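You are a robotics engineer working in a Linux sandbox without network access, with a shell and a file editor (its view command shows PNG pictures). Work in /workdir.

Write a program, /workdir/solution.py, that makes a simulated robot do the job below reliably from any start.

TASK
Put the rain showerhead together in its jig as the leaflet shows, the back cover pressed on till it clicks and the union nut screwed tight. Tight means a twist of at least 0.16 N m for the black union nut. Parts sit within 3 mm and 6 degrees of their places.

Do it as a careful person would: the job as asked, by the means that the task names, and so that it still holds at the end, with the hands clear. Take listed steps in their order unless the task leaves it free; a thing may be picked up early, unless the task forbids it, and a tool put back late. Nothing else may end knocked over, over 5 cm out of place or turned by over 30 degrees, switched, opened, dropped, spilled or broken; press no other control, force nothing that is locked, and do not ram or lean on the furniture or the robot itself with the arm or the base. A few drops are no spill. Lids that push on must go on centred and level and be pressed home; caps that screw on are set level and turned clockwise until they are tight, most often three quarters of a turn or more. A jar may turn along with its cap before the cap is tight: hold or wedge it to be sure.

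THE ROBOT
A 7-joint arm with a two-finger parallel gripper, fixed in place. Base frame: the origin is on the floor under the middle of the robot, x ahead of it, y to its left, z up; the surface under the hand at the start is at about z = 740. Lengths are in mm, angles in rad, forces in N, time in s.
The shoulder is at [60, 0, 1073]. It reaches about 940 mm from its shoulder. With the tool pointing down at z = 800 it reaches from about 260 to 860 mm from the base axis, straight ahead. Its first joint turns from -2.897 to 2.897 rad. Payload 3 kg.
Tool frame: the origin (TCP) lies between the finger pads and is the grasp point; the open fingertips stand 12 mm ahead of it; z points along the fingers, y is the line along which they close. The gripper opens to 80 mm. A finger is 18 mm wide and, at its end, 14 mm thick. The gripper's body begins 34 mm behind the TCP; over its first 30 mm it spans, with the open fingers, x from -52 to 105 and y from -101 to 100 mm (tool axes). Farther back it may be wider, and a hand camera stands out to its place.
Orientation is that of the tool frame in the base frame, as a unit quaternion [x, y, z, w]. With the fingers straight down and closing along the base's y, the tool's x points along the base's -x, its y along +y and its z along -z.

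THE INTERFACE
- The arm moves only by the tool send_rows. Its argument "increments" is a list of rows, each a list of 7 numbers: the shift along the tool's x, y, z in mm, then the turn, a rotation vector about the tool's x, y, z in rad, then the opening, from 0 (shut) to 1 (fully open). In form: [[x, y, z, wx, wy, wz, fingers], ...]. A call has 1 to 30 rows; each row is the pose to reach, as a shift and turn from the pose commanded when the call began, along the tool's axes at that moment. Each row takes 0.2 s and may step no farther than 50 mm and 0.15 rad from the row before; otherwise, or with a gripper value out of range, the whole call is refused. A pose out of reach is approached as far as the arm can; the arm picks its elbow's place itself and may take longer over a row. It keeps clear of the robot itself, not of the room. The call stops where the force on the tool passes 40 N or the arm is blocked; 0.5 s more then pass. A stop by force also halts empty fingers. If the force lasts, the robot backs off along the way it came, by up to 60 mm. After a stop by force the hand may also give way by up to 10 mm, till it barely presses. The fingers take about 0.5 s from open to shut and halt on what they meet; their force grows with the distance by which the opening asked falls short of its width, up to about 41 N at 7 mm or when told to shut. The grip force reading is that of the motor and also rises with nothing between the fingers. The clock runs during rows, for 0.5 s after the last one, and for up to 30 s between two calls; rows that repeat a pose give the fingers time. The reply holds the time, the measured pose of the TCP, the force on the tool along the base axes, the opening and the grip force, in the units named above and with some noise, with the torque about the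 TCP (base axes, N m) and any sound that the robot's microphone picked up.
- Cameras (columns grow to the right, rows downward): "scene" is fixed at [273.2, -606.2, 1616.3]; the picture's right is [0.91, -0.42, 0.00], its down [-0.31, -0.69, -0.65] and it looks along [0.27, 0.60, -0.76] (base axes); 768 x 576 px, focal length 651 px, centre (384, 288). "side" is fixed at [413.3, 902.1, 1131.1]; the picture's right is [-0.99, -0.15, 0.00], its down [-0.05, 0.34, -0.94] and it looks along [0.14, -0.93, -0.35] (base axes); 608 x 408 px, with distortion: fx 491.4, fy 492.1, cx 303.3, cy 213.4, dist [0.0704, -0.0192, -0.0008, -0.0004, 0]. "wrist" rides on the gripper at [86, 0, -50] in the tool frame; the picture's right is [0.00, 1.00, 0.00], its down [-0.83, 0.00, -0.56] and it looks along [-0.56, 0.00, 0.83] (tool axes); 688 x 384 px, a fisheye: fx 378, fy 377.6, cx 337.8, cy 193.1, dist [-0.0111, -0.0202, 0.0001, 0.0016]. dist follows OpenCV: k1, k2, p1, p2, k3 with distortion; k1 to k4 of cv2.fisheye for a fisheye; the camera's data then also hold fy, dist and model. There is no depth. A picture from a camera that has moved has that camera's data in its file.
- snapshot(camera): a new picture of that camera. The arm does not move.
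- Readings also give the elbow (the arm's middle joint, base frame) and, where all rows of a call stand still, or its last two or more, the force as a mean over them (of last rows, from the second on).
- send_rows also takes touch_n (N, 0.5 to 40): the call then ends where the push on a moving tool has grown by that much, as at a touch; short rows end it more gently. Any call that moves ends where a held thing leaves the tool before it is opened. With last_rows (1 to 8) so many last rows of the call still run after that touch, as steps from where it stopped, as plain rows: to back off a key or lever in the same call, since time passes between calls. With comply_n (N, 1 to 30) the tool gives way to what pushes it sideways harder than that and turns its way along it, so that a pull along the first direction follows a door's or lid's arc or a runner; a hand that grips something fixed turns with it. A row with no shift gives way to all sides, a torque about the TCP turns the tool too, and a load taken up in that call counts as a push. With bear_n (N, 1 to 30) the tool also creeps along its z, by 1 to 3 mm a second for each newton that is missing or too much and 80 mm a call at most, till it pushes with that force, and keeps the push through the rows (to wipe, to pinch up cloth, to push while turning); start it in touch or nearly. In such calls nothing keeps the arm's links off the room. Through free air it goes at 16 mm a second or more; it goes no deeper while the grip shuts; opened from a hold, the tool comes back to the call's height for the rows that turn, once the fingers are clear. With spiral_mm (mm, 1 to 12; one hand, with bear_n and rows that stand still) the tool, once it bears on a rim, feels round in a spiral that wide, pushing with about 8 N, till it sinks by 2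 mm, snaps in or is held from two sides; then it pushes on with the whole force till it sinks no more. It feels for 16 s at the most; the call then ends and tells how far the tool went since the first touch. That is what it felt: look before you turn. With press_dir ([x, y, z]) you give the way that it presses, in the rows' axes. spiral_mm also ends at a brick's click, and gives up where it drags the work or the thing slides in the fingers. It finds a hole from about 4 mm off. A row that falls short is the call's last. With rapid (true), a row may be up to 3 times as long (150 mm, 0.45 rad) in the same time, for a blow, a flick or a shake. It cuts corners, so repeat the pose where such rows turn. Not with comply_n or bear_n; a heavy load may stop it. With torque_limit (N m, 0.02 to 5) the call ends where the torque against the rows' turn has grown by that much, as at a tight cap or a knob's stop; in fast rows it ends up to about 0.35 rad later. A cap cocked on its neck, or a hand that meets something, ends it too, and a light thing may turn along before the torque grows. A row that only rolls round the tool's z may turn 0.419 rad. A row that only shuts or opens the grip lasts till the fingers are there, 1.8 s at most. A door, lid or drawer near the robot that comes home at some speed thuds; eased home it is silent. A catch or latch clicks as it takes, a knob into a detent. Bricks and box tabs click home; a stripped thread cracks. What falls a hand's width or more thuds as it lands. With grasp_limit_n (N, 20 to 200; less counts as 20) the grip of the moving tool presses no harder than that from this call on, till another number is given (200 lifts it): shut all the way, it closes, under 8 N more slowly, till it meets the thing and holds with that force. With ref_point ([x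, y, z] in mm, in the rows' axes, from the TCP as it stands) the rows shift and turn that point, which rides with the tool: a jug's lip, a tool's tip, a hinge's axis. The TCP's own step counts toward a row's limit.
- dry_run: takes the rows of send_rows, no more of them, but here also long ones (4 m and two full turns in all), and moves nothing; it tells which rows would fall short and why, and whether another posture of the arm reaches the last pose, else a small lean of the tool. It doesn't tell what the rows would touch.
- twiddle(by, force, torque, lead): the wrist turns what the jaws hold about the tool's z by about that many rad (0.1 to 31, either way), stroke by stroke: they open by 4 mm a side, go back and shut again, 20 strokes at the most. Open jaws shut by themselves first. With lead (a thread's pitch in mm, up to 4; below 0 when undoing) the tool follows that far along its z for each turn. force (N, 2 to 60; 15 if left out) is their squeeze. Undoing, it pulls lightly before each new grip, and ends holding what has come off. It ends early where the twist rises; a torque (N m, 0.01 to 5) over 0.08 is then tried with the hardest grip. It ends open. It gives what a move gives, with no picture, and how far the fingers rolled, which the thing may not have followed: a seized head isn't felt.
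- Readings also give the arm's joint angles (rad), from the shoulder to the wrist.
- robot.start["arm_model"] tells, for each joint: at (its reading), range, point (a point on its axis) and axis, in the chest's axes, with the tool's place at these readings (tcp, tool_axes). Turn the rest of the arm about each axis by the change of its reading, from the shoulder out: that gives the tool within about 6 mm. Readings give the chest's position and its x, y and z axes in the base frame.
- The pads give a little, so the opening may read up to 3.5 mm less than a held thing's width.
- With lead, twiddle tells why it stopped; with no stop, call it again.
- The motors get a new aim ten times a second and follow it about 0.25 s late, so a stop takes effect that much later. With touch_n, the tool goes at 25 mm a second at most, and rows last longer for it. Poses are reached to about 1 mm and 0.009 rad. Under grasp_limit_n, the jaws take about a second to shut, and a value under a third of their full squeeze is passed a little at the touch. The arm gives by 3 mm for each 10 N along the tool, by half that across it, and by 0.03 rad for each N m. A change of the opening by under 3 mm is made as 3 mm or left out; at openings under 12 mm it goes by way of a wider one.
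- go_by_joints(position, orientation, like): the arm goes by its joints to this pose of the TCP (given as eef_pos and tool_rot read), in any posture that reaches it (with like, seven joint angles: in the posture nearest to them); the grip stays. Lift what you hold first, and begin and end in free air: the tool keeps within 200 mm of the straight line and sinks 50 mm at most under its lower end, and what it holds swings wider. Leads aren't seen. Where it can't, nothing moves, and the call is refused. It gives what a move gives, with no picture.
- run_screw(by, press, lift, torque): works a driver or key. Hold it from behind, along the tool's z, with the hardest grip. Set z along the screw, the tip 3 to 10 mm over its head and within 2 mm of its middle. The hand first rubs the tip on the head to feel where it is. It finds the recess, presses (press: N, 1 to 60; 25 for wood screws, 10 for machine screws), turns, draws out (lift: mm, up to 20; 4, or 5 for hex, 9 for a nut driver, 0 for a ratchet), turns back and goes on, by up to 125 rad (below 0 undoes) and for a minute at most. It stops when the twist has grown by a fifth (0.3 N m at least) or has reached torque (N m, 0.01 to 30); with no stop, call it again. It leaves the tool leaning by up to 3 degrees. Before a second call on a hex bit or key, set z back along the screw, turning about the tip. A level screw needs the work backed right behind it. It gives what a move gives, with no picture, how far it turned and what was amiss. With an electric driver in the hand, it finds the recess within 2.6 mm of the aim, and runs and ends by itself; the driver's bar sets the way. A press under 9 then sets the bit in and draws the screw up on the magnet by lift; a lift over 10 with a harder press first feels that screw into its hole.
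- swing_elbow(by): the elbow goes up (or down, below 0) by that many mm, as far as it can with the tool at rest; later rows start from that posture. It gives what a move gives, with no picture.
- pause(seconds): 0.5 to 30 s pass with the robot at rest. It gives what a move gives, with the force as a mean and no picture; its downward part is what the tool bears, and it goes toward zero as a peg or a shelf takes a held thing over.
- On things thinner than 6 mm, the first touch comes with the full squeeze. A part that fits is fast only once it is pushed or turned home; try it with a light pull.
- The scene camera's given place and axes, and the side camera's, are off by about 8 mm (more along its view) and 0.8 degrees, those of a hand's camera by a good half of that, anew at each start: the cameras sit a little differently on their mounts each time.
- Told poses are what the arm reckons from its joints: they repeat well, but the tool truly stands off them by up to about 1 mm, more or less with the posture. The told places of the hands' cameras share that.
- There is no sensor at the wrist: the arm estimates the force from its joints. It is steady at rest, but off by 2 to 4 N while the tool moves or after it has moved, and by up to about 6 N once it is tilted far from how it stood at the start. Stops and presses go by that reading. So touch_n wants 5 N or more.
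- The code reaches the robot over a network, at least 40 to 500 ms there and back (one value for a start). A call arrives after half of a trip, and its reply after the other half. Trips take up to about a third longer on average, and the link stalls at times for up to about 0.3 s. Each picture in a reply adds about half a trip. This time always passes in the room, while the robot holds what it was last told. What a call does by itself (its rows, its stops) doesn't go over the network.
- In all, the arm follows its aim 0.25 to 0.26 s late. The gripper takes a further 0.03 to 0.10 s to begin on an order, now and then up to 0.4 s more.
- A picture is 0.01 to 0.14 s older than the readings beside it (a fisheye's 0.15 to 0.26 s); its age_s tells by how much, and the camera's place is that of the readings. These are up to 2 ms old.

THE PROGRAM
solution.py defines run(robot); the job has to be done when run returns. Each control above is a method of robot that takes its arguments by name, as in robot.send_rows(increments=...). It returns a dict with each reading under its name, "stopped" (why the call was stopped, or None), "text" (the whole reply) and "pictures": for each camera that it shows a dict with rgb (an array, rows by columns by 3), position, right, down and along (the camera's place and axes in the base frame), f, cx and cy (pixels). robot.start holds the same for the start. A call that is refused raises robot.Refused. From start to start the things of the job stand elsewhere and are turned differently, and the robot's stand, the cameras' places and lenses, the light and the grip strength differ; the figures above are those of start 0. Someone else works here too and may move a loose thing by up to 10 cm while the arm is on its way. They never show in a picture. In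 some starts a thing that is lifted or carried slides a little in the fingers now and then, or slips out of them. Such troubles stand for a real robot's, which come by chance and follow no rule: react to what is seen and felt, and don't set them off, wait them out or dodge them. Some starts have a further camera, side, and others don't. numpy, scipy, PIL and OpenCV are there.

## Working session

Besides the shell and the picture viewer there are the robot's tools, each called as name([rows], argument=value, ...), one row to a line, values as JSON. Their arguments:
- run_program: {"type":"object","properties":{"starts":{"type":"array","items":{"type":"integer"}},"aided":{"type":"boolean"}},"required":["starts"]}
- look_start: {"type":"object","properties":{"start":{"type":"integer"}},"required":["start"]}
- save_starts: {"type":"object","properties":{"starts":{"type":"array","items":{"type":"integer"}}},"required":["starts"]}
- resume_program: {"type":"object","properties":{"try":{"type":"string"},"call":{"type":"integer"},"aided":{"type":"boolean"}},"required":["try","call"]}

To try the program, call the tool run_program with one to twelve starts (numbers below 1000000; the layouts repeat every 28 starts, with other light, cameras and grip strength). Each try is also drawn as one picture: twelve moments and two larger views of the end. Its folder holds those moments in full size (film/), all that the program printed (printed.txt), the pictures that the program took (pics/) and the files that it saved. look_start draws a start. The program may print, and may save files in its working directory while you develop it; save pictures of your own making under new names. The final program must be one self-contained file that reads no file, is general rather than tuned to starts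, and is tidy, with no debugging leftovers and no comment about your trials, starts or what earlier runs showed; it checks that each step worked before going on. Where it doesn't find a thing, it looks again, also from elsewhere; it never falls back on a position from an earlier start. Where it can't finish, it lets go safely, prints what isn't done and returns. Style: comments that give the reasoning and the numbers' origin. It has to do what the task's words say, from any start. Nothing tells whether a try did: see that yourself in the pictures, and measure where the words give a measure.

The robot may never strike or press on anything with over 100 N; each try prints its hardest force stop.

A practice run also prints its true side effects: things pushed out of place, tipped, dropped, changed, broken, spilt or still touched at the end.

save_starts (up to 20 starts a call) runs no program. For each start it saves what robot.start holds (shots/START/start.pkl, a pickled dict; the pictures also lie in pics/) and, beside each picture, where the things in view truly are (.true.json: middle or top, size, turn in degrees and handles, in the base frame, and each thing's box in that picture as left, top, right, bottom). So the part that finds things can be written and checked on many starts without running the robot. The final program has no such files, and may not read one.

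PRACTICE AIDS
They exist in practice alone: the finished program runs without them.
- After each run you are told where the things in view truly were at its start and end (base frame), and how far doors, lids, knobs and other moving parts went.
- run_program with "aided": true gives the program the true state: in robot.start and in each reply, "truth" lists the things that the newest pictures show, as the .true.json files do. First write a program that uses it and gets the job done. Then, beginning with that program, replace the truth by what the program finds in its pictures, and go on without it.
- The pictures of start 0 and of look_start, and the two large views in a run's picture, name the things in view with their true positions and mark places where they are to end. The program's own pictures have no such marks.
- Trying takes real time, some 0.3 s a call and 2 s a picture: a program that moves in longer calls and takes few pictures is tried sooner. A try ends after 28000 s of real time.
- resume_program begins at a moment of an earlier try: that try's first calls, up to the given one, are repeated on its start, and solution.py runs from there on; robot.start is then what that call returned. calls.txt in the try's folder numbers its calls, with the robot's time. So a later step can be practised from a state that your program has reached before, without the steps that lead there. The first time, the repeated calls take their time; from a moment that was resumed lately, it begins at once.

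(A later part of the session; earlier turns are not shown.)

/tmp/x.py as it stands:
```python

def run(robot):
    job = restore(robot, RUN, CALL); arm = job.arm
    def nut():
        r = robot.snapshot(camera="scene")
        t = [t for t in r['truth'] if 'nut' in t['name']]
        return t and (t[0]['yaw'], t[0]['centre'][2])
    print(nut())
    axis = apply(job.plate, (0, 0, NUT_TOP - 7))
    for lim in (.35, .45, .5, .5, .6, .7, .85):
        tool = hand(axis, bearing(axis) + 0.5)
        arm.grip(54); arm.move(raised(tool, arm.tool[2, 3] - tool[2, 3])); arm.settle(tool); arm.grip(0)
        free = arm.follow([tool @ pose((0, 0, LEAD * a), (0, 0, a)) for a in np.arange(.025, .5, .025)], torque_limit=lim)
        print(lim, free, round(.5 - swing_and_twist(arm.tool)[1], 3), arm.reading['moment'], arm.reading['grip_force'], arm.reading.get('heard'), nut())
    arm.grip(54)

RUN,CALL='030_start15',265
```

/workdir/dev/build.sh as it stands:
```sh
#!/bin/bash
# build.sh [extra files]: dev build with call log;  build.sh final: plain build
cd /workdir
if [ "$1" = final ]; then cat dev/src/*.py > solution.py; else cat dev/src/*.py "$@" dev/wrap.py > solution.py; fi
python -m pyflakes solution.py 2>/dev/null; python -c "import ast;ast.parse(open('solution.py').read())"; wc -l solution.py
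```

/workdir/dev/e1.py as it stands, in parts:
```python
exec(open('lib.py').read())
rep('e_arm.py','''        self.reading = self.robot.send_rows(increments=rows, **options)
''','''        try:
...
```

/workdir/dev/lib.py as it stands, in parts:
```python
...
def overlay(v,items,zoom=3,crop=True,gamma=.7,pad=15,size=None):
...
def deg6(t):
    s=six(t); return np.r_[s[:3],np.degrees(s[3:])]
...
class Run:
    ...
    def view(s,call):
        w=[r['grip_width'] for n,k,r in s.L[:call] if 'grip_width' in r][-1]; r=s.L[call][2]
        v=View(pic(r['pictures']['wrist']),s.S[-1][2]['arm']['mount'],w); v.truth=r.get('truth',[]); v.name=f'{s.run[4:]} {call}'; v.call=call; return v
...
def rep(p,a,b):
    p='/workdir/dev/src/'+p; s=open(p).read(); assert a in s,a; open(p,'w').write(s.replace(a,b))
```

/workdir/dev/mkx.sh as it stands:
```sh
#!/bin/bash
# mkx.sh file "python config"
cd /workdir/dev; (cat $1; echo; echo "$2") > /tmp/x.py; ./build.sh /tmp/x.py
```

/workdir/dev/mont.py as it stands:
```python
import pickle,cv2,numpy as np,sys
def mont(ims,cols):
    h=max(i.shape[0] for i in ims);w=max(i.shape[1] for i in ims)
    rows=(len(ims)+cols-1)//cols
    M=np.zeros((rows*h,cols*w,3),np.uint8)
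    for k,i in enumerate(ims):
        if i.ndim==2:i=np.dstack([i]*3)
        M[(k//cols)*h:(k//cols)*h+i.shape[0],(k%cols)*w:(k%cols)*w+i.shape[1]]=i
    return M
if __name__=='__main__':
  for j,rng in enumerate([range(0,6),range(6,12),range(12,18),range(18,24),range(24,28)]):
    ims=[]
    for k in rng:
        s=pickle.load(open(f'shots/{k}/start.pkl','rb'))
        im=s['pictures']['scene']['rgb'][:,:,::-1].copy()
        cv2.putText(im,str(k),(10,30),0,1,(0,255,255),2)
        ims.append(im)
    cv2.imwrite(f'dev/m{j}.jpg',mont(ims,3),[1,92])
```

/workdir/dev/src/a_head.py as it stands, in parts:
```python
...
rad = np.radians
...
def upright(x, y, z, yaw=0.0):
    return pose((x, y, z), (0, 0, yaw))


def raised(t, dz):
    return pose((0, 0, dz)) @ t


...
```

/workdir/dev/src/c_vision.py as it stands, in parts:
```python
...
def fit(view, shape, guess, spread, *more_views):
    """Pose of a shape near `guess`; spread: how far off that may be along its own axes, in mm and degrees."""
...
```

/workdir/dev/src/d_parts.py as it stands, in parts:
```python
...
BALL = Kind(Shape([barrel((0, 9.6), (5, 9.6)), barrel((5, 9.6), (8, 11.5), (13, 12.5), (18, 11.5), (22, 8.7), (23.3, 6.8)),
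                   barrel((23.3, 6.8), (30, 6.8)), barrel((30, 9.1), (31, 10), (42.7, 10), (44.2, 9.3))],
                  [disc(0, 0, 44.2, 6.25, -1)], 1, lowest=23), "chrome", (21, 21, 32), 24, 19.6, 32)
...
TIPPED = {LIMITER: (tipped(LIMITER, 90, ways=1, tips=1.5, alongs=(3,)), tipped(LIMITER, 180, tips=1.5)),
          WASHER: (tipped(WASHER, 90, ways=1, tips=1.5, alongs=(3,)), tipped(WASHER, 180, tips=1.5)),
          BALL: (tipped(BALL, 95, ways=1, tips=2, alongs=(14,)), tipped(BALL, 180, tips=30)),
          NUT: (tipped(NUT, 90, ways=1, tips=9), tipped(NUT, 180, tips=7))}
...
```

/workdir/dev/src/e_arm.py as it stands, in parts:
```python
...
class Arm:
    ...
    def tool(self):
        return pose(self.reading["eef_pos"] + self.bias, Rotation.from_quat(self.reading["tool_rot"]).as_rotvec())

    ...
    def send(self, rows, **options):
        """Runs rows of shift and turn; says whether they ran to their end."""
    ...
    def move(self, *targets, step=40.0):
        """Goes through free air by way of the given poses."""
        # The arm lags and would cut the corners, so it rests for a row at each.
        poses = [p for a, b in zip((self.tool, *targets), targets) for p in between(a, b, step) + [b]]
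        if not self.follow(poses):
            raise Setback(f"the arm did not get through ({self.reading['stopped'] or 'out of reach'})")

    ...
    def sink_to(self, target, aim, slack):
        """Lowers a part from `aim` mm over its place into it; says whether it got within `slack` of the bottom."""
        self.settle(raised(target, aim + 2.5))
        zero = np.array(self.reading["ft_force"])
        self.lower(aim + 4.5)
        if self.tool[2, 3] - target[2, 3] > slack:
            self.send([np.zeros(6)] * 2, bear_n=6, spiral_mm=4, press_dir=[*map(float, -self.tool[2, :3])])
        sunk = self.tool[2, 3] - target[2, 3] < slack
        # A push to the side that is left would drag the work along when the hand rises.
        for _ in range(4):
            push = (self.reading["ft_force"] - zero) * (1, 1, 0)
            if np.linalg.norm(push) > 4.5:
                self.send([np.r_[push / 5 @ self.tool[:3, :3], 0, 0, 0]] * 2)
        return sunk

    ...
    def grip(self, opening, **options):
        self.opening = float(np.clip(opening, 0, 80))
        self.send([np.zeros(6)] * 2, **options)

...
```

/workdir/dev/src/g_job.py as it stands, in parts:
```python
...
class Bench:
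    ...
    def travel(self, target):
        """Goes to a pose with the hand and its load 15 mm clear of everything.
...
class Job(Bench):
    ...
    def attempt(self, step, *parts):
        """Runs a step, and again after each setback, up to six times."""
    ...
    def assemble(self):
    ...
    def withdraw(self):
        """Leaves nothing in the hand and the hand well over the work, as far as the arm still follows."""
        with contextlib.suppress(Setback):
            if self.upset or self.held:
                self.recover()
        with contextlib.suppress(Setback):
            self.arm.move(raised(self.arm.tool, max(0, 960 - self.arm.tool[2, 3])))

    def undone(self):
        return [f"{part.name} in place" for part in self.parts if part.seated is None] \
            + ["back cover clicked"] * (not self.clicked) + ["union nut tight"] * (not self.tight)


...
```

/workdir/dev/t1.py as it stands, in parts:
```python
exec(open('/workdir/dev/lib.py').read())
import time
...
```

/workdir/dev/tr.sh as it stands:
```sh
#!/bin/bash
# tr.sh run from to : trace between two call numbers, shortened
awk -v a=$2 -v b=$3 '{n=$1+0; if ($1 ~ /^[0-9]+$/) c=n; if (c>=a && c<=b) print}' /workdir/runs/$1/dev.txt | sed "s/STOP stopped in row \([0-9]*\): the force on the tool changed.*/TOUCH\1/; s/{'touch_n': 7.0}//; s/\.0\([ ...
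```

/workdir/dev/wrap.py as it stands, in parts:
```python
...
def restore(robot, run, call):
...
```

```bash
cd /workdir/dev; ./tr.sh 034_start33 246 268 210; ./tr.sh 034_start20 208 219 210; for r in 034_start21 034_start30 034_start31 034_start32; do n=$(grep -E "^[0-9]+ put ball" ../runs/$r/dev.txt | cut -d' ' -f1); echo $r; ./tr.sh $r $((n+2)) $((n+10)) 150 | grep -v "check_grip s=0.[0-7]"; done
```

```text
 246 t=442 move<let_go<put n=5 p=[480.9,489.6,907.5] F=[0.5,1.7,-0.8] w=27.6/0.1 
246 inspect ball joint
 247 t=444 move<travel<look_from n=6 p=[481.1,474.5,925] F=[0.3,0.6,0] w=27.6/0.1 
 248 FIT measure_head s=0.92 d=[-1.5 0.2 -0.0 0.0 0.0 -0.2] 
 248 FIT inspect s=0.73 d=[-0.2 -0.1 0.1 0.2 0.0 0] est [483.4,494.2,830.3] true chrome [485,494,830] -117.0 0 [808,852]
 seated [-0.2 0.1 58.1 0.2 -0.1 -60]
248 take union nut
248 plan union nut
 plan: part [675.7 493.8 740.0 0.0 0.0 45] grasp [0.0 0.0 25.9 0.0 -6.0 0] twist 0.15 reach 32
 249 t=447 move<travel<look_from n=10 p=[669.1,487,860] F=[1.1,-0.6,2.2] w=54.6/0.1 
 250 FIT follow_up s=1.00 d=[-0.3 1.8 -0.6 0.0 0.0 0] est [674.2,494.9,753.5] true black [677,495,754] -14.0 0 [740,768]
 251 t=449 move<travel<look_from n=7 p=[676.6,494,800.7] F=[0.3,0.7,0.8] w=54.6/0.2 
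 252 FIT follow_up s=0.90 d=[0.9 -0.2 0.4 0.0 0.0 0] est [675,495.4,753.9] true black [677,495,754] -14.0 0 [740,768]
 253 t=450 move<settle<take n=2 p=[675.3,494.9,779.6] F=[0.2,0.4,1.2] w=54.6/0.1 
 254 t=451 move<settle<take n=2 p=[677.1,495.1,779.6] F=[-0.2,0.6,1.2] w=54.6/0.1 
 255 t=452 move<settle<take n=2 p=[676.3,494.7,778.9] F=[0.9,-0.1,0.7] w=54.6/0.1 
 256 t=454 lower<take n=7 p=[676.4,495.2,765.3] F=[0.6,1,2.3] w=54.6/0.1 
 257 t=455 grip<take n=2 p=[676.4,495.1,765.3] F=[0.5,0.9,2.2] w=41.4/34.0 
257 put union nut
 258 t=460 move<travel<put n=20 p=[549.7,494.6,874.9] F=[1.3,0,0.6] w=41.4/34.5 
 259 t=462 move<travel<put n=8 p=[484.4,494.1,890.5] F=[0.3,0.2,1.4] w=41.4/33.5 
 260 FIT check_grip s=0.90 d=[-0.0 0.4 0.8 -0.1 -0.1 0] est [483.3,494.2,879.8] true black [485,494,879] 16.0 1 [865,894]
 260 FIT check_grip s=0.91 d=[-0.2 0.4 3.9 -0.1 -0.0 0] est [483.2,494.1,879.9] true black [485,494,879] 16.0 1 [865,894]
 260 FIT check_grip s=0.91 d=[-0.3 0.4 0.9 -0.1 0.0 -0] est [483.2,494,879.9] true black [485,494,879] 16.0 1 [865,894]
 260 FIT measure_head s=0.86 d=[0.1 0.1 -0.1 0.0 0.0 -0] 
 261 t=464 move<settle<sink_to n=2 p=[485.2,494.4,854.8] F=[1.3,0.5,1] w=41.4/33.8 
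 262 t=467 lower<sink_to<put n=11 p=[485.4,494,835.6] F=[0.5,0.9,3.2] w=41.4/33.9 TOUCH11
 263 t=468 grip<let_go<put n=2 p=[485.4,494,835.6] F=[0.7,1,2.9] w=50.4/0.2 
 264 t=470 move<let_go<put n=5 p=[485.3,494.7,895.8] F=[0.5,0.5,0.2] w=50.4/0.0 
264 inspect union nut
 265 t=472 move<travel<look_from n=6 p=[478.5,473.6,928.1] F=[0.5,1.3,0] w=50.4/0.1 
 266 FIT measure_head s=0.95 d=[0.1 -0.5 0.0 0.0 -0.0 0] 
 266 FIT inspect s=0.48 d=[0.6 0.1 -0.1 0.3 0.2 0] est [483.9,494.9,825.2] true black [486,494,825] 16.0 0 [811,839]
 seated [0.3 -0.5 61.0 0.0 0.0 -60]
266 tighten_nut
 267 t=476 move<travel<tighten_nut n=20 p=[483.8,490.3,900] F=[0.3,0.4,1.3] w=54.5/0.1 
 268 t=478 move<travel<tighten_nut n=7 p=[484.5,494.3,870.9] F=[0.4,0.3,2.3] w=54.5/0.0 
 208 t=382 lower<take n=8 p=[664,25,783.9] F=[-0.1,1.7,0.2] w=33.0/0.0 
 209 t=383 grip<take n=2 p=[664,25.1,783.9] F=[-0.3,1.7,0.3] w=18.8/40.4 
209 put ball joint
 210 t=388 move<travel<put n=20 p=[644.1,206.4,874.5] F=[0.1,0.8,-1.4] w=18.8/40.3 
 211 t=389 move<travel<put n=3 p=[642.5,208.1,879.6] F=[0.8,0.2,-1.3] w=18.8/40.0 
 212 FIT check_grip s=0.78 d=[-0.0 -0.1 -0.1 -0.0 -0.2 -0] est [641.4,208.4,857.9] true chrome [643,208,858] -39.0 0 [836,880]
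 212 FIT check_grip s=0.78 d=[0.1 -0.1 2.9 -0.0 -0.2 -0] est [641.5,208.4,857.8] true chrome [643,208,858] -39.0 0 [836,880]
 212 FIT check_grip s=0.60 d=[3.5 -0.0 -5.4 -0.0 3.8 -0] est [644.9,211.9,852.5] true chrome [643,208,858] -39.0 0 [836,880]
 212 FIT measure_head s=0.71 d=[-0.6 -0.3 -0.3 -0.0 0.0 -0.3] 
 213 t=390 move<settle<sink_to n=2 p=[642.7,206.4,861.6] F=[0.1,0.7,-0.3] w=18.8/39.8 
 214 t=392 lower<sink_to<put n=6 p=[643.1,206.3,856] F=[-0.2,0.6,0.6] w=18.8/40.3 TOUCH6
 215 t=410 sink_to<put n=2 {'bear_n': 6,'spiral_mm': 4,'press_dir': [-0.004458372693967066,0.0003398759452798246,0.9999900036486684]} p=[644.9,210.2,852.3] F=[-3,-3.7,8.1] w=18.5/39.9 
 216 t=411 sink_to<put n=2 p=[644.8,210,852.1] F=[-2.5,-1,6.9] w=18.5/39.8 
 217 t=412 grip<let_go<put n=2 p=[644.6,210,852] F=[-0.2,1,0.6] w=27.5/0.2 
 218 t=414 move<let_go<put n=5 p=[644.3,209.8,909] F=[-1.2,1,0.3] w=27.5/0.0 
218 inspect ball joint
 219 t=416 move<travel<look_from n=6 p=[627.3,192.1,925.4] F=[-0.3,0.4,-0.8] w=27.5/0.0 
034_start21
 200 t=376 move<travel<put n=5 p=[643.2,-93.8,880.6] F=[0.3,3.6,-1.4] w=18.5/44.0 
 201 FIT check_grip s=0.98 d=[0.2 -0.1 -0.0 0.0 -0.2 -0] est [642.9,-93.2,858.3] true chrome [644,-94,858] 27.0 0 [836,881]
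 201 FIT check_grip s=0.98 d=[0.2 -0.1 3.0 0.0 -0.2 0] est [642.9,-93.2,858.3] true chrome [644,-94,858] 27.0 0 [836,881]
 201 FIT check_grip s=0.98 d=[0.6 -0.1 -0.1 0.0 -0.6 0] est [643.1,-93.2,858.2] true chrome [644,-94,858] 27.0 0 [836,881]
 201 FIT measure_head s=0.73 d=[-0.5 -0.2 -0.2 0.0 0.0 0] 
 202 t=377 move<settle<sink_to n=2 p=[642.7,-92.9,861.8] F=[1,1.7,0.9] w=18.5/43.7 
 203 t=378 move<settle<sink_to n=2 p=[643,-93.8,861.2] F=[-0.8,3,1.2] w=18.5/44.2 
 204 t=380 lower<sink_to<put n=6 p=[642.7,-94.4,852] F=[1.6,3.4,2.1] w=18.5/44.0 
 205 t=381 grip<let_go<put n=2 p=[642.8,-94,850] F=[0.2,3.7,0.8] w=27.3/0.0 
 206 t=383 move<let_go<put n=5 p=[642.2,-94.3,910.1] F=[0.8,2.8,0.9] w=27.3/0.1 
206 inspect ball joint
 207 t=385 move<travel<look_from n=6 p=[622.3,-98.5,925.3] F=[-0.9,3.6,0] w=27.3/0.1 
 208 FIT measure_head s=0.90 d=[0.1 0.2 -0.1 -0.0 0.0 -0] 
 208 FIT inspect s=0.78 d=[0.1 -0.4 0.1 0.0 -0.2 -0] est [642.3,-93.2,830.2] true chrome [643,-94,830] 27.0 0 [808,852]
 seated [-0.4 -0.2 58.1 -0.1 -0.2 -75]
208 take union nut
208 plan union nut
 plan: part [562.8 -280.7 740.0 0.0 0.0 -0] grasp [0.0 0.0 25.0 0.0 0.0 0] twist 0.46 reach 221
034_start30
 192 t=370 move<travel<put n=11 p=[642.4,-92.7,878.6] F=[1.5,-1.2,-0.9] w=18.9/34.3 
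 193 FIT check_grip s=0.98 d=[-0.1 0.2 -0.1 -0.1 0.3 0] est [642,-93.2,857.3] true chrome [643,-93,858] 162.0 0 [836,880]
 193 FIT check_grip s=0.97 d=[0.1 0.2 2.6 -0.1 0.6 -0] est [642.2,-93.2,857] true chrome [643,-93,858] 162.0 0 [836,880]
 193 FIT check_grip s=0.92 d=[-0.2 0.2 -0.7 -0.1 1.6 0] est [642.3,-93.1,856.7] true chrome [643,-93,858] 162.0 0 [836,880]
 193 FIT measure_head s=0.71 d=[-0.5 -0.0 -0.1 0.0 0.0 -0] 
 194 t=371 move<settle<sink_to n=2 p=[642.1,-93.7,861.2] F=[2.3,0.2,1] w=18.9/33.4 
 195 t=372 move<settle<sink_to n=2 p=[642.2,-93.8,861] F=[3.3,-1.1,0.5] w=18.9/33.7 
 196 t=374 lower<sink_to<put n=6 p=[642.5,-93.3,850.8] F=[3.1,0.1,4.6] w=18.9/34.0 
 197 t=376 grip<let_go<put n=2 p=[642.6,-93.4,849.7] F=[3.4,-1.2,1.4] w=28.2/0.1 
 198 t=377 move<let_go<put n=5 p=[642.4,-93.7,909.5] F=[2.5,0.5,-0.3] w=28.2/0.0 
198 inspect ball joint
 199 t=379 move<travel<look_from n=6 p=[622.6,-98.9,924.5] F=[1,-0.8,-0.6] w=28.2/0.0 
 200 FIT measure_head s=0.91 d=[-0.0 0.1 -0.1 -0.0 0.0 -0] 
 200 FIT inspect s=0.76 d=[-0.0 0.3 0.1 0.3 -0.3 -0] est [641.7,-93.8,830] true chrome [643,-93,830] 162.0 0 [808,852]
 seated [0.3 0.1 58.1 0.1 -0.4 -75]
200 take union nut
200 plan union nut
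 plan: part [476.4 -152.8 740.0 0.0 0.0 0] grasp [0.0 0.0 25.0 0.0 0.0 0] twist 0.31 reach 140
034_start31
 192 t=382 move<travel<put n=15 p=[642.6,-143.9,883.5] F=[0.4,1.5,-0.5] w=18.6/47.0 
 193 FIT measure_head s=0.79 d=[-0.9 0.2 -0.2 0.0 0.0 -0] 
 194 t=383 move<settle<sink_to n=2 p=[641.9,-143.4,864.2] F=[1.5,2.1,-1.1] w=18.6/47.0 
 195 t=386 lower<sink_to<put n=6 p=[642.3,-143.4,854.7] F=[0.5,0.7,0.1] w=18.6/47.1 TOUCH6
 196 t=387 grip<let_go<put n=2 p=[642.3,-143.4,854.7] F=[0.2,1,-0.1] w=27.6/0.1 
 197 t=389 move<let_go<put n=5 p=[642.3,-143.2,914.4] F=[1.5,1.2,-0.1] w=27.6/0.0 
197 inspect ball joint
 198 t=392 move<travel<look_from n=10 p=[622.7,-147.5,925.5] F=[1.2,0.5,-1.9] w=27.6/0.0 
 199 FIT measure_head s=0.85 d=[0.1 0.2 -0.1 -0.0 0.0 -0] 
 199 FIT inspect s=0.87 d=[-0.4 -0.0 0.0 0.3 -0.2 -0] est [642.6,-142.5,830.2] true chrome [643,-143,830] 159.0 0 [808,852]
 seated [-0.1 0.4 58.0 0.1 -0.3 -75]
199 take union nut
199 plan union nut
 plan: part [631.2 -565.8 740.0 0.0 0.0 -45] grasp [0.0 0.0 25.9 0.0 -6.0 0] twist -0.05 reach 17
 200 t=396 move<travel<look_from n=16 p=[622.9,-560,859.9] F=[-0.5,0,1.6] w=54.5/0.1 
034_start32
 190 t=359 move<travel<put n=8 p=[643.7,107.5,879.7] F=[-0.8,-0.2,0] w=18.8/37.8 
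 191 FIT check_grip s=0.96 d=[-0.1 0.1 0.0 -0.2 0.3 0] est [642.9,108.2,857.6] true chrome [644,108,858] -92.0 1 [836,880]
 191 FIT check_grip s=0.96 d=[-0.1 0.1 3.0 -0.2 0.4 -0] est [643,108.2,857.5] true chrome [644,108,858] -92.0 1 [836,880]
 191 FIT check_grip s=0.96 d=[-0.4 0.1 -0.4 -0.2 1.6 -0] est [643.1,108.2,857.2] true chrome [644,108,858] -92.0 1 [836,880]
 191 FIT measure_head s=0.77 d=[-0.1 -0.3 -0.2 0.0 0.0 0] 
 192 t=361 move<settle<sink_to n=2 p=[642.4,106.4,862.3] F=[-0.2,-1.4,-0.2] w=18.8/37.9 
 193 t=363 lower<sink_to<put n=6 p=[642.8,106.4,852] F=[0,-1.2,3.1] w=18.8/38.5 
 194 t=364 grip<let_go<put n=2 p=[642.6,106.3,850.4] F=[0.5,-0.3,-0.1] w=27.7/0.0 
 195 t=366 move<let_go<put n=5 p=[642,106.5,910.2] F=[-0.7,-1,0.9] w=27.7/0.1 
195 inspect ball joint
 196 t=368 move<travel<look_from n=6 p=[625.4,96.1,925.4] F=[-0.9,-0.8,0.8] w=27.7/0.1 
 197 FIT measure_head s=0.87 d=[-0.6 -0.4 -0.1 -0.0 0.0 0.1] 
 197 FIT inspect s=0.82 d=[-0.0 0.0 0.4 0.3 -0.5 0] est [641.5,106.6,830.6] true chrome [644,107,830] -92.0 0 [808,852]
 seated [-0.0 0.1 58.4 0.0 -0.6 -60]
197 take union nut
197 plan union nut
 plan: part [466.2 -7.7 740.0 0.0 0.0 15] grasp [0.0 0.0 25.0 0.0 0.0 0] twist 0.28 reach 104
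 198 t=371 move<travel<look_from n=10 p=[466.7,-7.5,859.9] F=[1,-1.1,1.8] w=54.7/0.1 
```

```bash
cd /workdir/dev; for r in ../runs/03[024]*; do grep -B1 -A1 "spiral_mm" $r/dev.txt | sed "s/{'bear_n.*}//; s/{'touch_n': 7.0}//; s/STOP stopped in row \([0-9]*\): the force on the tool changed.*/TOUCH\1/; s/ Mz=[-0-9.]*//; s/<put//; s/<install//" | grep -v "^--" | awk -v r=$(basename $r) '{print r, $0}' | sed 's/  */ /g' | cut -c1-125 | grep -v "let_go\|settle" ; done | head -90
```

```text
030_start12 172 t=310 lower<sink_to n=5 p=[644.0, -44.2, 831.1] F=[0.3, -1.3, 0.3] w=18.0/32.6 TOUCH5
030_start12 173 t=317 sink_to n=2 p=[644.5, -44.0, 826.7] F=[-0.3, -0.5, 0.6] w=18.0/33.1 STOP stopped in row 2: it sank and 
030_start12 207 t=373 lower<sink_to n=6 p=[644.9, -45.0, 857.6] F=[-1.7, 0.6, 1.1] w=19.0/32.4 TOUCH5
030_start12 208 t=390 sink_to n=2 p=[641.8, -42.6, 851.6] F=[2.1, -1.4, 7.2] w=18.5/33.1 
030_start15 41 t=110 lower<sink_to n=6 p=[534.6, 411.7, 776.7] F=[-0.3, 1.7, 2.9] w=9.0/28.0 TOUCH6
030_start15 42 t=127 sink_to n=2 p=[535.0, 411.1, 775.7] F=[1.6, -0.9, 6.3] w=8.8/28.3 
030_start15 162 t=329 lower<sink_to n=5 p=[523.2, 461.0, 829.6] F=[-0.5, 1.2, 0.3] w=18.2/28.4 TOUCH5
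030_start15 163 t=335 sink_to n=2 p=[523.1, 461.6, 827.4] F=[1.1, 0.4, -0.8] w=18.2/28.0 STOP stopped in row 2: it sank and b
030_start15 195 t=391 lower<sink_to n=6 p=[522.6, 460.0, 857.4] F=[1.1, 0.2, -1.1] w=18.8/27.8 TOUCH4
030_start15 196 t=394 sink_to n=2 p=[521.2, 460.1, 852.1] F=[1.2, 1.6, -1.0] w=18.8/27.6 STOP stopped in row 2: it sank and b
030_start16 244 t=443 lower<sink_to n=6 p=[642.4, -144.6, 854.9] F=[-0.6, -0.4, 1.2] w=18.3/40.3 TOUCH6
030_start16 245 t=460 sink_to n=2 p=[636.6, -143.7, 851.7] F=[-0.4, -6.4, 6.0] w=18.3/40.7 
030_start16 246 t=462 sink_to n=2 p=[636.7, -143.7, 851.7] F=[-0.1, -4.8, 4.9] w=18.3/40.9 
030_start18 202 t=433 lower<sink_to n=6 p=[644.2, -93.5, 856.3] F=[-0.1, -0.2, 1.6] w=18.5/41.0 TOUCH6
030_start18 203 t=451 sink_to n=2 p=[641.7, -92.1, 851.8] F=[-0.6, -7.2, 5.2] w=18.5/41.3 
030_start18 204 t=452 sink_to n=2 p=[641.7, -92.3, 851.8] F=[-0.8, -4.7, 5.5] w=18.5/41.0 
032_start23 157 t=319 lower<sink_to n=5 p=[521.7, 458.6, 829.6] F=[-1.2, 0.3, 1.1] w=18.2/33.2 TOUCH5
032_start23 158 t=325 sink_to n=2 p=[520.2, 457.5, 826.2] F=[-1.3, 0.5, 1.6] w=18.2/33.0 STOP stopped in row 2: it sank and b
032_start23 192 t=383 lower<sink_to n=6 p=[520.5, 458.9, 855.4] F=[-0.2, 1.0, 1.5] w=19.0/33.1 TOUCH6
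032_start23 193 t=400 sink_to n=2 p=[520.1, 457.8, 850.2] F=[-0.1, -1.5, 5.4] w=18.7/32.5 
032_start24 197 t=362 lower<sink_to n=6 p=[643.9, -94.2, 856.4] F=[-0.4, -0.4, -0.9] w=18.7/40.9 TOUCH6
032_start24 198 t=370 sink_to n=2 p=[641.7, -92.1, 851.8] F=[0.7, 1.5, 0.7] w=18.7/41.1 STOP stopped in row 2: it sank and be
032_start26 77 t=162 lower<sink_to n=6 p=[580.5, 55.1, 776.7] F=[-0.2, -0.1, -1.5] w=8.8/38.5 TOUCH5
032_start26 78 t=173 sink_to n=2 p=[578.3, 56.7, 774.6] F=[1.3, -1.8, 0.5] w=8.8/39.0 STOP stopped in row 2: it sank and bear
032_start26 198 t=355 lower<sink_to n=6 p=[643.3, 56.1, 855.7] F=[-0.4, -1.1, 0.6] w=18.7/39.1 TOUCH5
032_start26 199 t=372 sink_to n=2 p=[639.6, 55.7, 851.1] F=[1.5, -9.5, 3.1] w=18.7/39.4 
032_start26 200 t=373 sink_to n=2 p=[639.7, 55.6, 851.0] F=[1.5, -6.6, 3.2] w=18.7/39.0 
032_start27 111 t=210 lower<sink_to n=8 p=[643.5, -94.5, 790.9] F=[0.1, -0.6, 2.4] w=25.1/37.3 TOUCH6
032_start27 112 t=213 sink_to n=2 p=[642.9, -94.4, 783.5] F=[-0.1, -1.7, -0.2] w=25.1/37.2 STOP stopped in row 2: it sank and
032_start27 192 t=336 lower<sink_to n=6 p=[642.7, -94.9, 854.9] F=[0.0, -1.6, 0.2] w=19.0/36.9 TOUCH6
032_start27 193 t=353 sink_to n=2 p=[647.4, -95.0, 850.0] F=[-3.6, 6.4, 6.5] w=18.6/37.0 
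032_start27 194 t=354 sink_to n=2 p=[647.3, -94.9, 850.0] F=[-1.1, 4.7, 5.3] w=18.6/37.1 
034_start20 110 t=220 lower<sink_to n=8 p=[602.7, 206.9, 792.1] F=[-0.2, 0.0, 0.3] w=25.0/40.4 TOUCH4
034_start20 111 t=223 sink_to n=2 p=[601.4, 206.7, 784.4] F=[0.1, 1.2, 0.8] w=25.0/40.0 STOP stopped in row 2: it sank and be
034_start20 214 t=392 lower<sink_to n=6 p=[643.1, 206.3, 856.0] F=[-0.2, 0.6, 0.6] w=18.8/40.3 TOUCH6
034_start20 215 t=410 sink_to n=2 p=[644.9, 210.2, 852.3] F=[-3.0, -3.7, 8.1] w=18.5/39.9 
034_start20 216 t=411 sink_to n=2 p=[644.8, 210.0, 852.1] F=[-2.5, -1.0, 6.9] w=18.5/39.8 
034_start28 59 t=151 lower<sink_to n=6 p=[667.4, -15.8, 775.7] F=[2.0, -0.4, 1.2] w=8.8/33.4 TOUCH6
034_start28 60 t=169 sink_to n=2 p=[666.4, -15.7, 774.6] F=[2.4, -1.1, 3.1] w=8.8/34.1 
034_start29 130 t=265 lower<sink_to n=8 p=[601.7, 208.1, 791.4] F=[-0.3, -1.1, 0.4] w=25.0/43.9 TOUCH5
034_start29 131 t=268 sink_to n=2 p=[601.2, 208.0, 783.6] F=[-0.6, 1.3, 0.6] w=25.0/43.6 STOP stopped in row 2: it sank and b
034_start31 60 t=147 lower<sink_to n=6 p=[667.6, -167.1, 775.9] F=[0.4, 0.6, 0.8] w=8.6/47.1 TOUCH6
034_start31 61 t=155 sink_to n=2 p=[666.2, -167.1, 773.5] F=[0.8, 1.4, 1.3] w=8.6/47.2 STOP stopped in row 2: it sank and bea
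034_start33 137 t=258 lower<sink_to n=8 p=[485.8, 495.6, 790.3] F=[0.1, -0.4, 1.7] w=25.1/33.5 TOUCH6
034_start33 138 t=261 sink_to n=2 p=[485.6, 495.2, 783.1] F=[0.1, -0.8, 1.9] w=25.1/33.8 STOP stopped in row 2: it sank and b
034_start33 190 t=332 lower<sink_to n=5 p=[485.4, 495.4, 830.2] F=[1.0, 0.4, 2.2] w=18.1/34.3 TOUCH5
034_start33 191 t=339 sink_to n=2 p=[486.0, 494.8, 826.7] F=[-1.2, -0.5, 1.5] w=18.1/34.0 STOP stopped in row 2: it sank and 
034_start33 242 t=420 lower<sink_to n=6 p=[485.3, 493.9, 855.1] F=[1.3, 0.1, 1.7] w=18.9/33.9 TOUCH6
034_start33 243 t=438 sink_to n=2 p=[482.7, 489.4, 851.1] F=[4.9, -2.1, 7.5] w=18.6/34.4 
034_start33 244 t=439 sink_to n=2 p=[482.8, 489.4, 851.1] F=[4.0, -1.1, 6.1] w=18.6/34.0 
```

```bash
cd /workdir/dev; cat > /tmp/ed.py <<'EOF'
exec(open('/workdir/dev/lib.py').read())
rep('e_arm.py','''        if self.tool[2, 3] - target[2, 3] > slack:
            self.send([np.zeros(6)] * 2, bear_n=6, spiral_mm=4, press_dir=[*map(float, -self.tool[2, :3])])
''','''        # A part that stands on a rim mostly slips in under a steady push; else the tool feels round for the hole.
        for rows, feeling in ((10, {}), (2, {"spiral_mm": 4})):
            if self.tool[2, 3] - target[2, 3] > slack:
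                self.send([np.zeros(6)] * rows, bear_n=6, press_dir=[*map(float, -self.tool[2, :3])], **feeling)
''')
EOF
python /tmp/ed.py; for r in ../runs/0[23]*; do grep -H -B3 "STOP stopped in row [0-9]*: the held" $r/dev.txt 2>/dev/null | grep -E "put |STOP|set_down" | sed 's/.*runs.//; s/.dev.txt.//; s/F=.*STOP stopped//; s/: the held.*//; s/  */ /g' | tr '\n' ' ' | sed 's/$/\n/'; done; grep -E "^[0-9]+ put" ../runs/034_start30/dev.txt | tr '\n' ';'
```

```text
023_start3211 put ball joint 023_start3 212 t=344 move<travel<put n=18 p=[766.5, -525.2, 877.5] in row 3 
023_start5183 put back cover 023_start5 184 t=317 move<travel<put n=14 p=[681.8, 325.9, 839.0] in row 5 023_start5291 put ball joint 023_start5 292 t=472 move<travel<put n=18 p=[542.2, 399.7, 880.1] in row 13 
027_start10115 put spreader 027_start10 116 t=234 move<travel<put n=20 p=[468.6, 303.7, 774.7] in row 4 
030_start1679 put grey strip 4 030_start16 80 t=169 move<travel<put n=20 p=[588.5, 107.6, 780.8] in row 10 
034_start20122 put back cover 034_start20 123 t=241 move<travel<put n=20 p=[849.8, -74.4, 805.3] in row 5 
034_start2890 put blue strip 3 034_start28 91 t=221 move<travel<put n=18 p=[486.7, 55.7, 804.9] in row 5 
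034_start3362 put blue strip 3 034_start33 63 t=140 move<travel<put n=20 p=[411.6, 591.1, 805.1] in row 5 034_start33221 put ball joint 034_start33 222 t=385 move<travel<put n=20 p=[668.4, 181.7, 803.8] in row 5 
37 put grey strip 4;55 put blue strip 2;70 put blue strip 3;86 put grey strip 1;105 put spreader;121 put back cover;154 put flow limiter;172 put strainer washer;190 put ball joint;207 put union nut;
```

```bash
cd /workdir/dev; cat > x5.py <<'EOF'

def run(robot):
    job = restore(robot, RUN, CALL); arm = job.arm
    part = job.held
    def truth():
        r = robot.snapshot(camera="scene")
        return [(t['name'], t['centre'], t['yaw'], t['tilt']) for t in r['truth'] if part.name.split()[0] in t['name'] or part.name.split()[-1] in t['name']]
    job.travel(DROP(job))
    arm.grip(80); arm.grip(80)
    arm.move(raised(arm.tool, 25)); arm.grip(0)
    print('dropped', truth(), arm.heard)
    job.upset = True
    try:
        job.attempt(job.install, part)
        if FULL: job.assemble()
    except Stuck as reason:
        print(f"Stopping: {reason}.")
    job.withdraw()
    print(job.undone())
FULL = False
EOF
./mkx.sh x5.py 'RUN="034_start30"; CALL=190; DROP=lambda j: hand((520,-330,800), -0.5, rad(40))'
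```

```text
1596 solution.py
```

resume_program(try="034_start30", call=190, aided=true)

```text
start 30: the program ran to its end; ended at 593 s after 102 calls; force stops 0; side effects: none; picture: runs/035_start30/film.png
truly, at the start (base frame, mm): grey nozzle strip middle [421.0, 250.0, 747.0], turned 90.0 degrees; blue nozzle strip middle [687.0, 124.0, 747.0], turned -94.0 degrees; blue nozzle strip middle [557.0, 106.0, 747.0], turned 64.0 degrees; grey nozzle strip middle [778.0, -8.0, 747.0], turned 93.0 degrees; white water spreader middle [548.0, 328.0, 745.0], turned 134.0 degrees; green flow limiter middle [853.0, -277.0, 746.0], turned -74.0 degrees; red strainer washer middle [454.0, -274.0, 745.0], turned 30.0 degrees; chrome ball joint middle [493.0, -405.0, 762.0], turned 132.0 degrees; shower back cover middle [683.0, -301.0, 766.0], turned -177.0 degrees; black union nut middle [478.0, -152.0, 754.0], turned -159.0 degrees; shower face plate middle [643.0, -94.0, 764.0], turned -90.0 degrees; showerhead leaflet middle [931.0, 41.0, 873.0], turned -84.0 degrees
truly, at the end (base frame, mm): grey nozzle strip middle [706.0, -94.0, 761.0], turned 90.0 degrees; blue nozzle strip middle [667.0, -94.0, 761.0], turned -90.0 degrees; blue nozzle strip middle [619.0, -94.0, 761.0], turned 90.0 degrees; grey nozzle strip middle [581.0, -93.0, 761.0], turned 90.0 degrees; white water spreader middle [643.0, -94.0, 774.0], turned 90.0 degrees; green flow limiter middle [643.0, -94.0, 792.0], turned -59.0 degrees; red strainer washer middle [644.0, -93.0, 803.0], turned 60.0 degrees; chrome ball joint middle [644.0, -94.0, 830.0], turned 19.0 degrees; shower back cover middle [644.0, -94.0, 788.0], turned -180.0 degrees; black union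 nut middle [478.0, -152.0, 754.0], turned -159.0 degrees; shower face plate middle [644.0, -94.0, 764.0], turned -90.0 degrees; showerhead leaflet middle [931.0, 41.0, 873.0], turned -84.0 degrees
dropped [('chrome ball joint', [511.0, -324.0, 752.0], 53.0, 95)] snap
['union nut in place', 'union nut tight']
```

```bash
cd /workdir/dev; ./tr.sh 035_start30 0 200 170 | grep -v "move<settle\|FIT check_grip" | cut -c1-175
```

```text
 1 t=366 move<travel n=11 p=[521,-329.4,799.8] F=[2,-2.2,0.5] w=18.9/33.6 
 2 t=368 grip n=2 p=[521,-329.4,799.9] F=[2,-2.2,1.1] w=80.0/0.1 
 3 t=369 grip n=2 p=[521,-329.4,799.9] F=[2,-2.1,1.1] w=80.0/0.2 
 4 t=370 move n=2 p=[520.7,-329.5,824.9] F=[0.9,-1.4,-2.2] w=80.0/0.0 
 5 t=372 grip n=2 p=[520.8,-329.4,824.8] F=[0.9,-1.3,-2.4] w=0.0/26.3 
6 recover
 7 t=373 grip<recover n=2 p=[520.8,-329.4,824.8] F=[1,-1.3,-2.3] w=6.1/0.0 
 8 t=374 recover n=2 p=[520.6,-329.1,874.5] F=[2.8,-1.1,-2] w=6.1/0.1 
8 take ball joint
8 track_down ball joint
 9 t=379 move<travel<look_from n=18 p=[587.3,-345.4,970.9] F=[1.5,0.8,1.6] w=80.0/0.0 
10 clues ball joint
 -> ['[521.8 -329.2 740.0 0.0 0.0 0]','[383.8 -697.2 740.0 0.0 0.0 0]','[331.8 -697.2 740.0 0.0 0.0 0]']
10 examine ball joint
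 11 t=384 move<travel<look_from n=20 p=[520.6,-371.5,859.9] F=[3,0.9,2.2] w=80.0/0.1 
 13 t=387 move<travel<look_from n=11 p=[524.1,-291.8,862.9] F=[2.5,-2.6,1.2] w=80.0/0.0 
 -> False False [([511,-324,752],53,95)] best [0.54,0.47,0.47,0.44]
14 examine ball joint
 15 t=395 move<travel<look_from n=20 p=[438.5,-517.3,863] F=[3.4,1.6,0.4] w=80.0/0.0 
 16 t=399 move<travel<look_from n=14 p=[384.3,-654,860.7] F=[2.1,-1.6,0.2] w=80.0/0.1 
 18 t=404 move<travel<look_from n=20 p=[385.7,-658.2,862.2] F=[2.6,-0.1,0.9] w=80.0/0.0 
 19 t=407 move<travel<look_from n=10 p=[384.3,-660.8,862.1] F=[1.8,0.6,0.3] w=80.0/0.1 
 -> False False [([511,-324,752],53,95)] best [0.15,0.13,0.11,0.11]
20 examine ball joint
 21 t=415 move<travel<look_from n=20 p=[349.8,-656.5,862.3] F=[3.8,-2.7,0.1] w=80.0/0.0 
 22 t=418 move<travel<look_from n=10 p=[334.9,-654.2,860.1] F=[1.7,-2.3,0.9] w=80.0/0.1 
 24 t=423 move<travel<look_from n=20 p=[335.2,-658.1,862.5] F=[1.1,-0.5,-1] w=80.0/0.1 
 25 t=426 move<travel<look_from n=10 p=[334.8,-660.6,861.8] F=[1.9,-0.9,1.5] w=80.0/0.1 
 -> False False [([511,-324,752],53,95)] best [0.08,0.08,0.07,0.07]
 27 t=434 move<travel<look_from n=20 p=[635.1,-92.5,899] F=[2.6,0.7,0.6] w=80.0/0.0 
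 28 t=436 move<travel<look_from n=6 p=[633.4,-93.3,1069.6] F=[1.8,-0.9,-0.4] w=80.0/0.1 
 30 t=440 move<travel<look_from n=14 p=[586.4,257.8,1069.2] F=[2.8,-0.8,1] w=80.0/0.0 
 32 t=444 move<travel<look_from n=12 p=[337.7,251.8,1070.6] F=[3.1,-0.7,1.2] w=80.0/0.1 
 34 t=448 move<travel<look_from n=14 p=[415.7,-61.4,1069.5] F=[2.2,1.1,0.5] w=80.0/0.1 
 36 t=452 move<travel<look_from n=14 p=[251,-336.2,1068.8] F=[1.4,0.7,1.7] w=80.0/0.1 
 38 t=455 move<travel<look_from n=12 p=[489.2,-413,1070.7] F=[1.2,2.5,-0.9] w=80.0/0.2 
 40 t=457 move<unwind<survey n=5 p=[397.1,-334.9,1100] F=[3.7,-1.3,-0.7] w=80.0/0.0 
41 clues ball joint
 -> ['[506.3 -328.3 740.0 0.0 0.0 0]','[711.4 -21.0 784.8 0.0 0.0 0]','[709.4 -45.0 784.8 0.0 0.0 0]']
 42 t=465 move<travel<look_from n=15 p=[549.1,-329.6,970] F=[2.2,-0.1,-0.4] w=80.0/0.0 
43 clues ball joint
 -> ['[520.0 -329.1 740.0 0.0 0.0 0]','[266.0 -661.1 740.0 0.0 0.0 0]','[378.0 -695.1 740.0 0.0 0.0 0]']
43 examine ball joint
 44 t=470 move<travel<look_from n=20 p=[519.2,-371.6,860.9] F=[2.1,-0.1,2.2] w=80.0/0.1 
 46 t=474 move<travel<look_from n=11 p=[522.8,-291.8,862.8] F=[1.5,-3.2,1.4] w=80.0/0.0 
 -> True ('[510.1 -324.2 740.0 0.0 0.0 150.8]','side') [([511,-324,752],53,95)] best [0.56,0.51,0.47,0.44]
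47 plan ball joint
 plan: part [510.1 -324.2 740.0 0.0 0.0 150.8] grasp [14.0 0.0 14.0 0.0 0.0 180] twist 0.06 reach 236
 48 t=481 move<travel<look_from n=15 p=[497.9,-316.5,848.5] F=[3.6,-0.5,1.2] w=32.6/0.0 
 49 FIT follow_up s=0.56 d=[-0.9 -0.1 -0.6 -0.0 -0.0 -0.8] est [510.9,-324.5,751.9] true chrome [511,-324,752] 53.0 95 [733,771]
 50 t=484 move<travel<look_from n=7 p=[500.3,-317.4,787.9] F=[2.2,-0.3,1] w=32.6/0.1 
 51 FIT follow_up s=0.75 d=[-0.7 -0.3 -0.2 -0.0 -0.0 0.5] est [511.6,-324.6,751.7] true chrome [511,-324,752] 53.0 95 [733,771]
 53 t=488 lower<take n=8 p=[499.8,-317.1,753.6] F=[1.1,-0.4,1.5] w=32.6/0.0 
 54 t=489 grip<take n=2 p=[499.8,-317.1,753.8] F=[1.1,-0.1,1.5] w=18.6/33.6 
54 set_down ball joint
 55 t=494 move<travel<set_down n=20 p=[577.1,-122.7,817.9] F=[1,-2.4,0] w=18.6/33.7 
 56 t=499 move<travel<set_down n=20 p=[686.2,138.9,771.8] F=[2,-1.1,0] w=18.6/34.0 
 57 t=502 lower<set_down n=10 p=[686.5,138.9,753.8] F=[2.1,-0.1,3.2] w=18.6/33.7 
 58 t=503 grip<let_go<set_down n=2 p=[686.1,137.9,752.7] F=[2.7,-0.2,1.2] w=29.4/0.0 
 59 t=505 move<let_go<set_down n=5 p=[685.9,138.8,813] F=[3.2,0,0.5] w=29.4/0.0 
59 take ball joint
59 track_down ball joint
 60 t=509 move<travel<look_from n=20 p=[714.8,149.1,899.2] F=[1.4,-0.5,0.1] w=80.0/0.1 
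 61 t=512 move<travel<look_from n=7 p=[719.7,152.2,970.6] F=[3.4,-1.8,0.4] w=80.0/0.0 
62 clues ball joint
 -> ['[681.2 114.4 740.0 0.0 0.0 0]','[679.2 136.4 740.0 0.0 0.0 0]','[653.4 -63.0 784.8 0.0 0.0 0]']
62 examine ball joint
 63 t=516 move<travel<look_from n=16 p=[674.5,156.5,860.6] F=[3.3,-2.2,-0.6] w=80.0/0.0 
 65 t=520 move<travel<look_from n=11 p=[688,78.9,861.7] F=[3.5,1.3,1.7] w=80.0/0.2 
 -> True ('[679.6 126.0 740.0 0.0 0.0 95.6]','side') [([681,125,752],5,95)] best [0.58,0.44,0.42,0.35]
66 plan ball joint
 plan: part [679.6 126.0 740.0 0.0 0.0 95.6] grasp [21.0 0.0 16.8 0.0 47.0 0] twist 1.45 reach 109
 67 t=527 move<travel<look_from n=14 p=[671.8,216.6,821.2] F=[3.4,-4.2,0.7] w=32.6/0.1 
 68 FIT follow_up s=0.54 d=[-1.0 0.3 -0.6 -0.0 0.0 -1.4] est [679.4,124.9,751.9] true chrome [681,125,752] 5.0 95 [735,769]
 69 t=529 move<travel<look_from n=7 p=[677.4,146,791.2] F=[2.5,-2.6,-0.5] w=32.6/0.2 
 70 FIT follow_up s=0.49 d=[0.8 -3.2 -0.1 0.0 0.0 1.1] est [682.5,126,751.8] true chrome [681,125,752] 5.0 95 [735,769]
 72 t=533 lower<take n=7 p=[681.1,147.8,756.9] F=[3,-2.9,1.1] w=32.6/0.0 
 73 t=534 grip<take n=2 p=[681,147.7,756.8] F=[3.8,-2.8,0.7] w=18.6/33.9 
73 set_down ball joint
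 74 t=539 move<travel<set_down n=20 p=[575.7,289.3,800.4] F=[3.7,-0.7,1.9] w=18.6/34.0 
 75 t=541 move<travel<set_down n=5 p=[556.8,313.8,800.7] F=[3.9,-0.9,1.1] w=18.6/34.9 
 76 t=544 lower<set_down n=10 p=[556.3,313.6,785.6] F=[2.2,0.7,4.7] w=18.6/34.7 TOUCH10
 77 t=545 grip<let_go<set_down n=2 p=[556.8,313.4,785.6] F=[2,1.3,4] w=29.4/0.1 
 78 t=547 move<let_go<set_down n=5 p=[557,313.2,845.6] F=[2.6,-0.1,3] w=29.4/0.1 
78 take ball joint
78 track_down ball joint
 79 t=552 move<travel<look_from n=20 p=[567.8,364.8,970.6] F=[2.4,-2.4,-0.3] w=79.7/0.1 
 80 t=553 move<travel<look_from n=1 p=[568.6,364.8,969.1] F=[1.3,-2,0.4] w=79.7/0.0 
81 clues ball joint
 -> ['[554.3 314.0 740.0 0.0 0.0 0]','[270.3 280.0 740.0 0.0 0.0 0]','[434.3 528.0 740.0 0.0 0.0 0]']
81 examine ball joint
 82 t=556 move<travel<look_from n=10 p=[554.9,357.4,860.8] F=[1.9,-1.9,0.3] w=79.7/0.0 
 84 t=560 move<travel<look_from n=11 p=[554.5,278.5,862.2] F=[2.3,-0.6,2] w=79.7/0.0 
 -> True ('[554.6 314.2 740.0 0.0 0.0 0]','proper') [([556,315,762],49,0)] best [0.8,0.42,0.35,0.3]
85 plan ball joint
 plan: part [554.6 314.2 740.0 0.0 0.0 45] grasp [0.0 0.0 44.0 0.0 0.0 0] twist 0.27 reach 214
 86 t=566 move<travel<look_from n=12 p=[555.2,314.4,879.3] F=[2.8,-0.1,0.2] w=32.3/0.1 
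 87 FIT follow_up s=0.46 d=[-3.8 0.7 -0.1 0.0 -0.0 -0] est [551.4,312,762] true chrome [556,315,762] 49.0 0 [740,784]
 88 t=568 move<travel<look_from n=7 p=[550.9,312.2,818.6] F=[1.8,-1.5,1.9] w=32.3/0.1 
 89 FIT follow_up s=0.77 d=[2.8 -0.7 -0.1 -0.0 -0.0 0] est [553.9,313.5,761.9] true chrome [556,315,762] 49.0 0 [740,784]
 91 t=572 lower<take n=8 p=[555.2,314.8,783.7] F=[3.9,1.1,1.5] w=32.3/0.2 
 92 t=574 grip<take n=2 p=[555.1,314.8,783.8] F=[3.8,1.3,1.5] w=18.9/34.7 
92 put ball joint
 93 t=578 move<travel<put n=20 p=[619.7,19.4,849.5] F=[2.9,-0.1,-0.4] w=18.9/34.6 
 94 t=582 move<travel<put n=14 p=[644.1,-93,879.8] F=[1.6,-0.4,-1] w=18.9/33.7 
 95 FIT measure_head s=0.78 d=[-0.5 -0.1 -0.0 0.0 0.0 -0] 
 97 t=586 lower<sink_to<put n=6 p=[644,-93.4,851.7] F=[2.3,-0.8,2.4] w=18.9/33.6 TOUCH6
 98 t=588 grip<let_go<put n=2 p=[644,-93.4,851.7] F=[2.5,-0.6,2] w=27.8/0.1 
 99 t=590 move<let_go<put n=5 p=[643.1,-93.7,911.8] F=[3,-2.4,0] w=27.8/0.1 
99 inspect ball joint
 100 t=592 move<travel<look_from n=6 p=[622.8,-98.2,924.6] F=[1.2,1,0.3] w=27.8/0.0 
 101 FIT measure_head s=0.89 d=[0.1 -0.1 -0.1 0.0 0.0 -0] 
 101 FIT inspect s=0.77 d=[0.3 -0.3 -0.0 0.2 -0.2 0] est [642.3,-94.5,829.9] true chrome [644,-94,830] 19.0 0 [808,852]
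 seated [-0.2 -0.3 58.0 -0.0 -0.3 -75]
 102 t=593 move<withdraw n=2 p=[623.3,-98.4,959.9] F=[2.9,-1.8,2.2] w=27.8/0.0 
```

```bash
cd /workdir/dev; cat > t21.py <<'EOF'
exec(open('/workdir/dev/lib.py').read())
R=Run('035_start30')
side=TIPPED[BALL][0]
ims=[]
for c,w in ((12,(511,-324,151)),(14,(511,-324,151)),(64,(680.5,125,95.6)),(66,(680.5,125,95.6)),(68,(680.5,125,95.6)),(70,(680.5,125,95.6))):
    v=R.view(c); g=upright(w[0],w[1],740,rad(w[2]))
    wh,s=fit(v,side.shape,g,(1,1,.3,0,0,3)); print(c,s,deg6(wh))
    ims.append(overlay(v,[(side.shape,wh)],size=(420,330)))
H=max(i.shape[0] for i in ims);W=max(i.shape[1] for i in ims)
ims=[cv2.copyMakeBorder(i,0,H-i.shape[0],0,W-i.shape[1],0) for i in ims]
cv2.imwrite('o.png',np.vstack([np.hstack(ims[:3]),np.hstack(ims[3:])]))
EOF
python t21.py
```

```text
12 0.4378401870536003 [ 510.45 -323.03  739.79   -0.      0.    153.31]
14 0.6547784017685498 [ 510.58 -324.09  739.68    0.     -0.    150.58]
64 0.4038442516109171 [684.07 126.09 739.99   0.     0.    93.24]
66 0.6777466718415224 [679.76 124.9  739.8   -0.     0.    95.6 ]
68 0.6632102837624338 [679.68 124.92 739.77  -0.     0.    95.53]
70 0.4760721180272177 [682.41 126.01 739.85  -0.     0.    95.39]
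```

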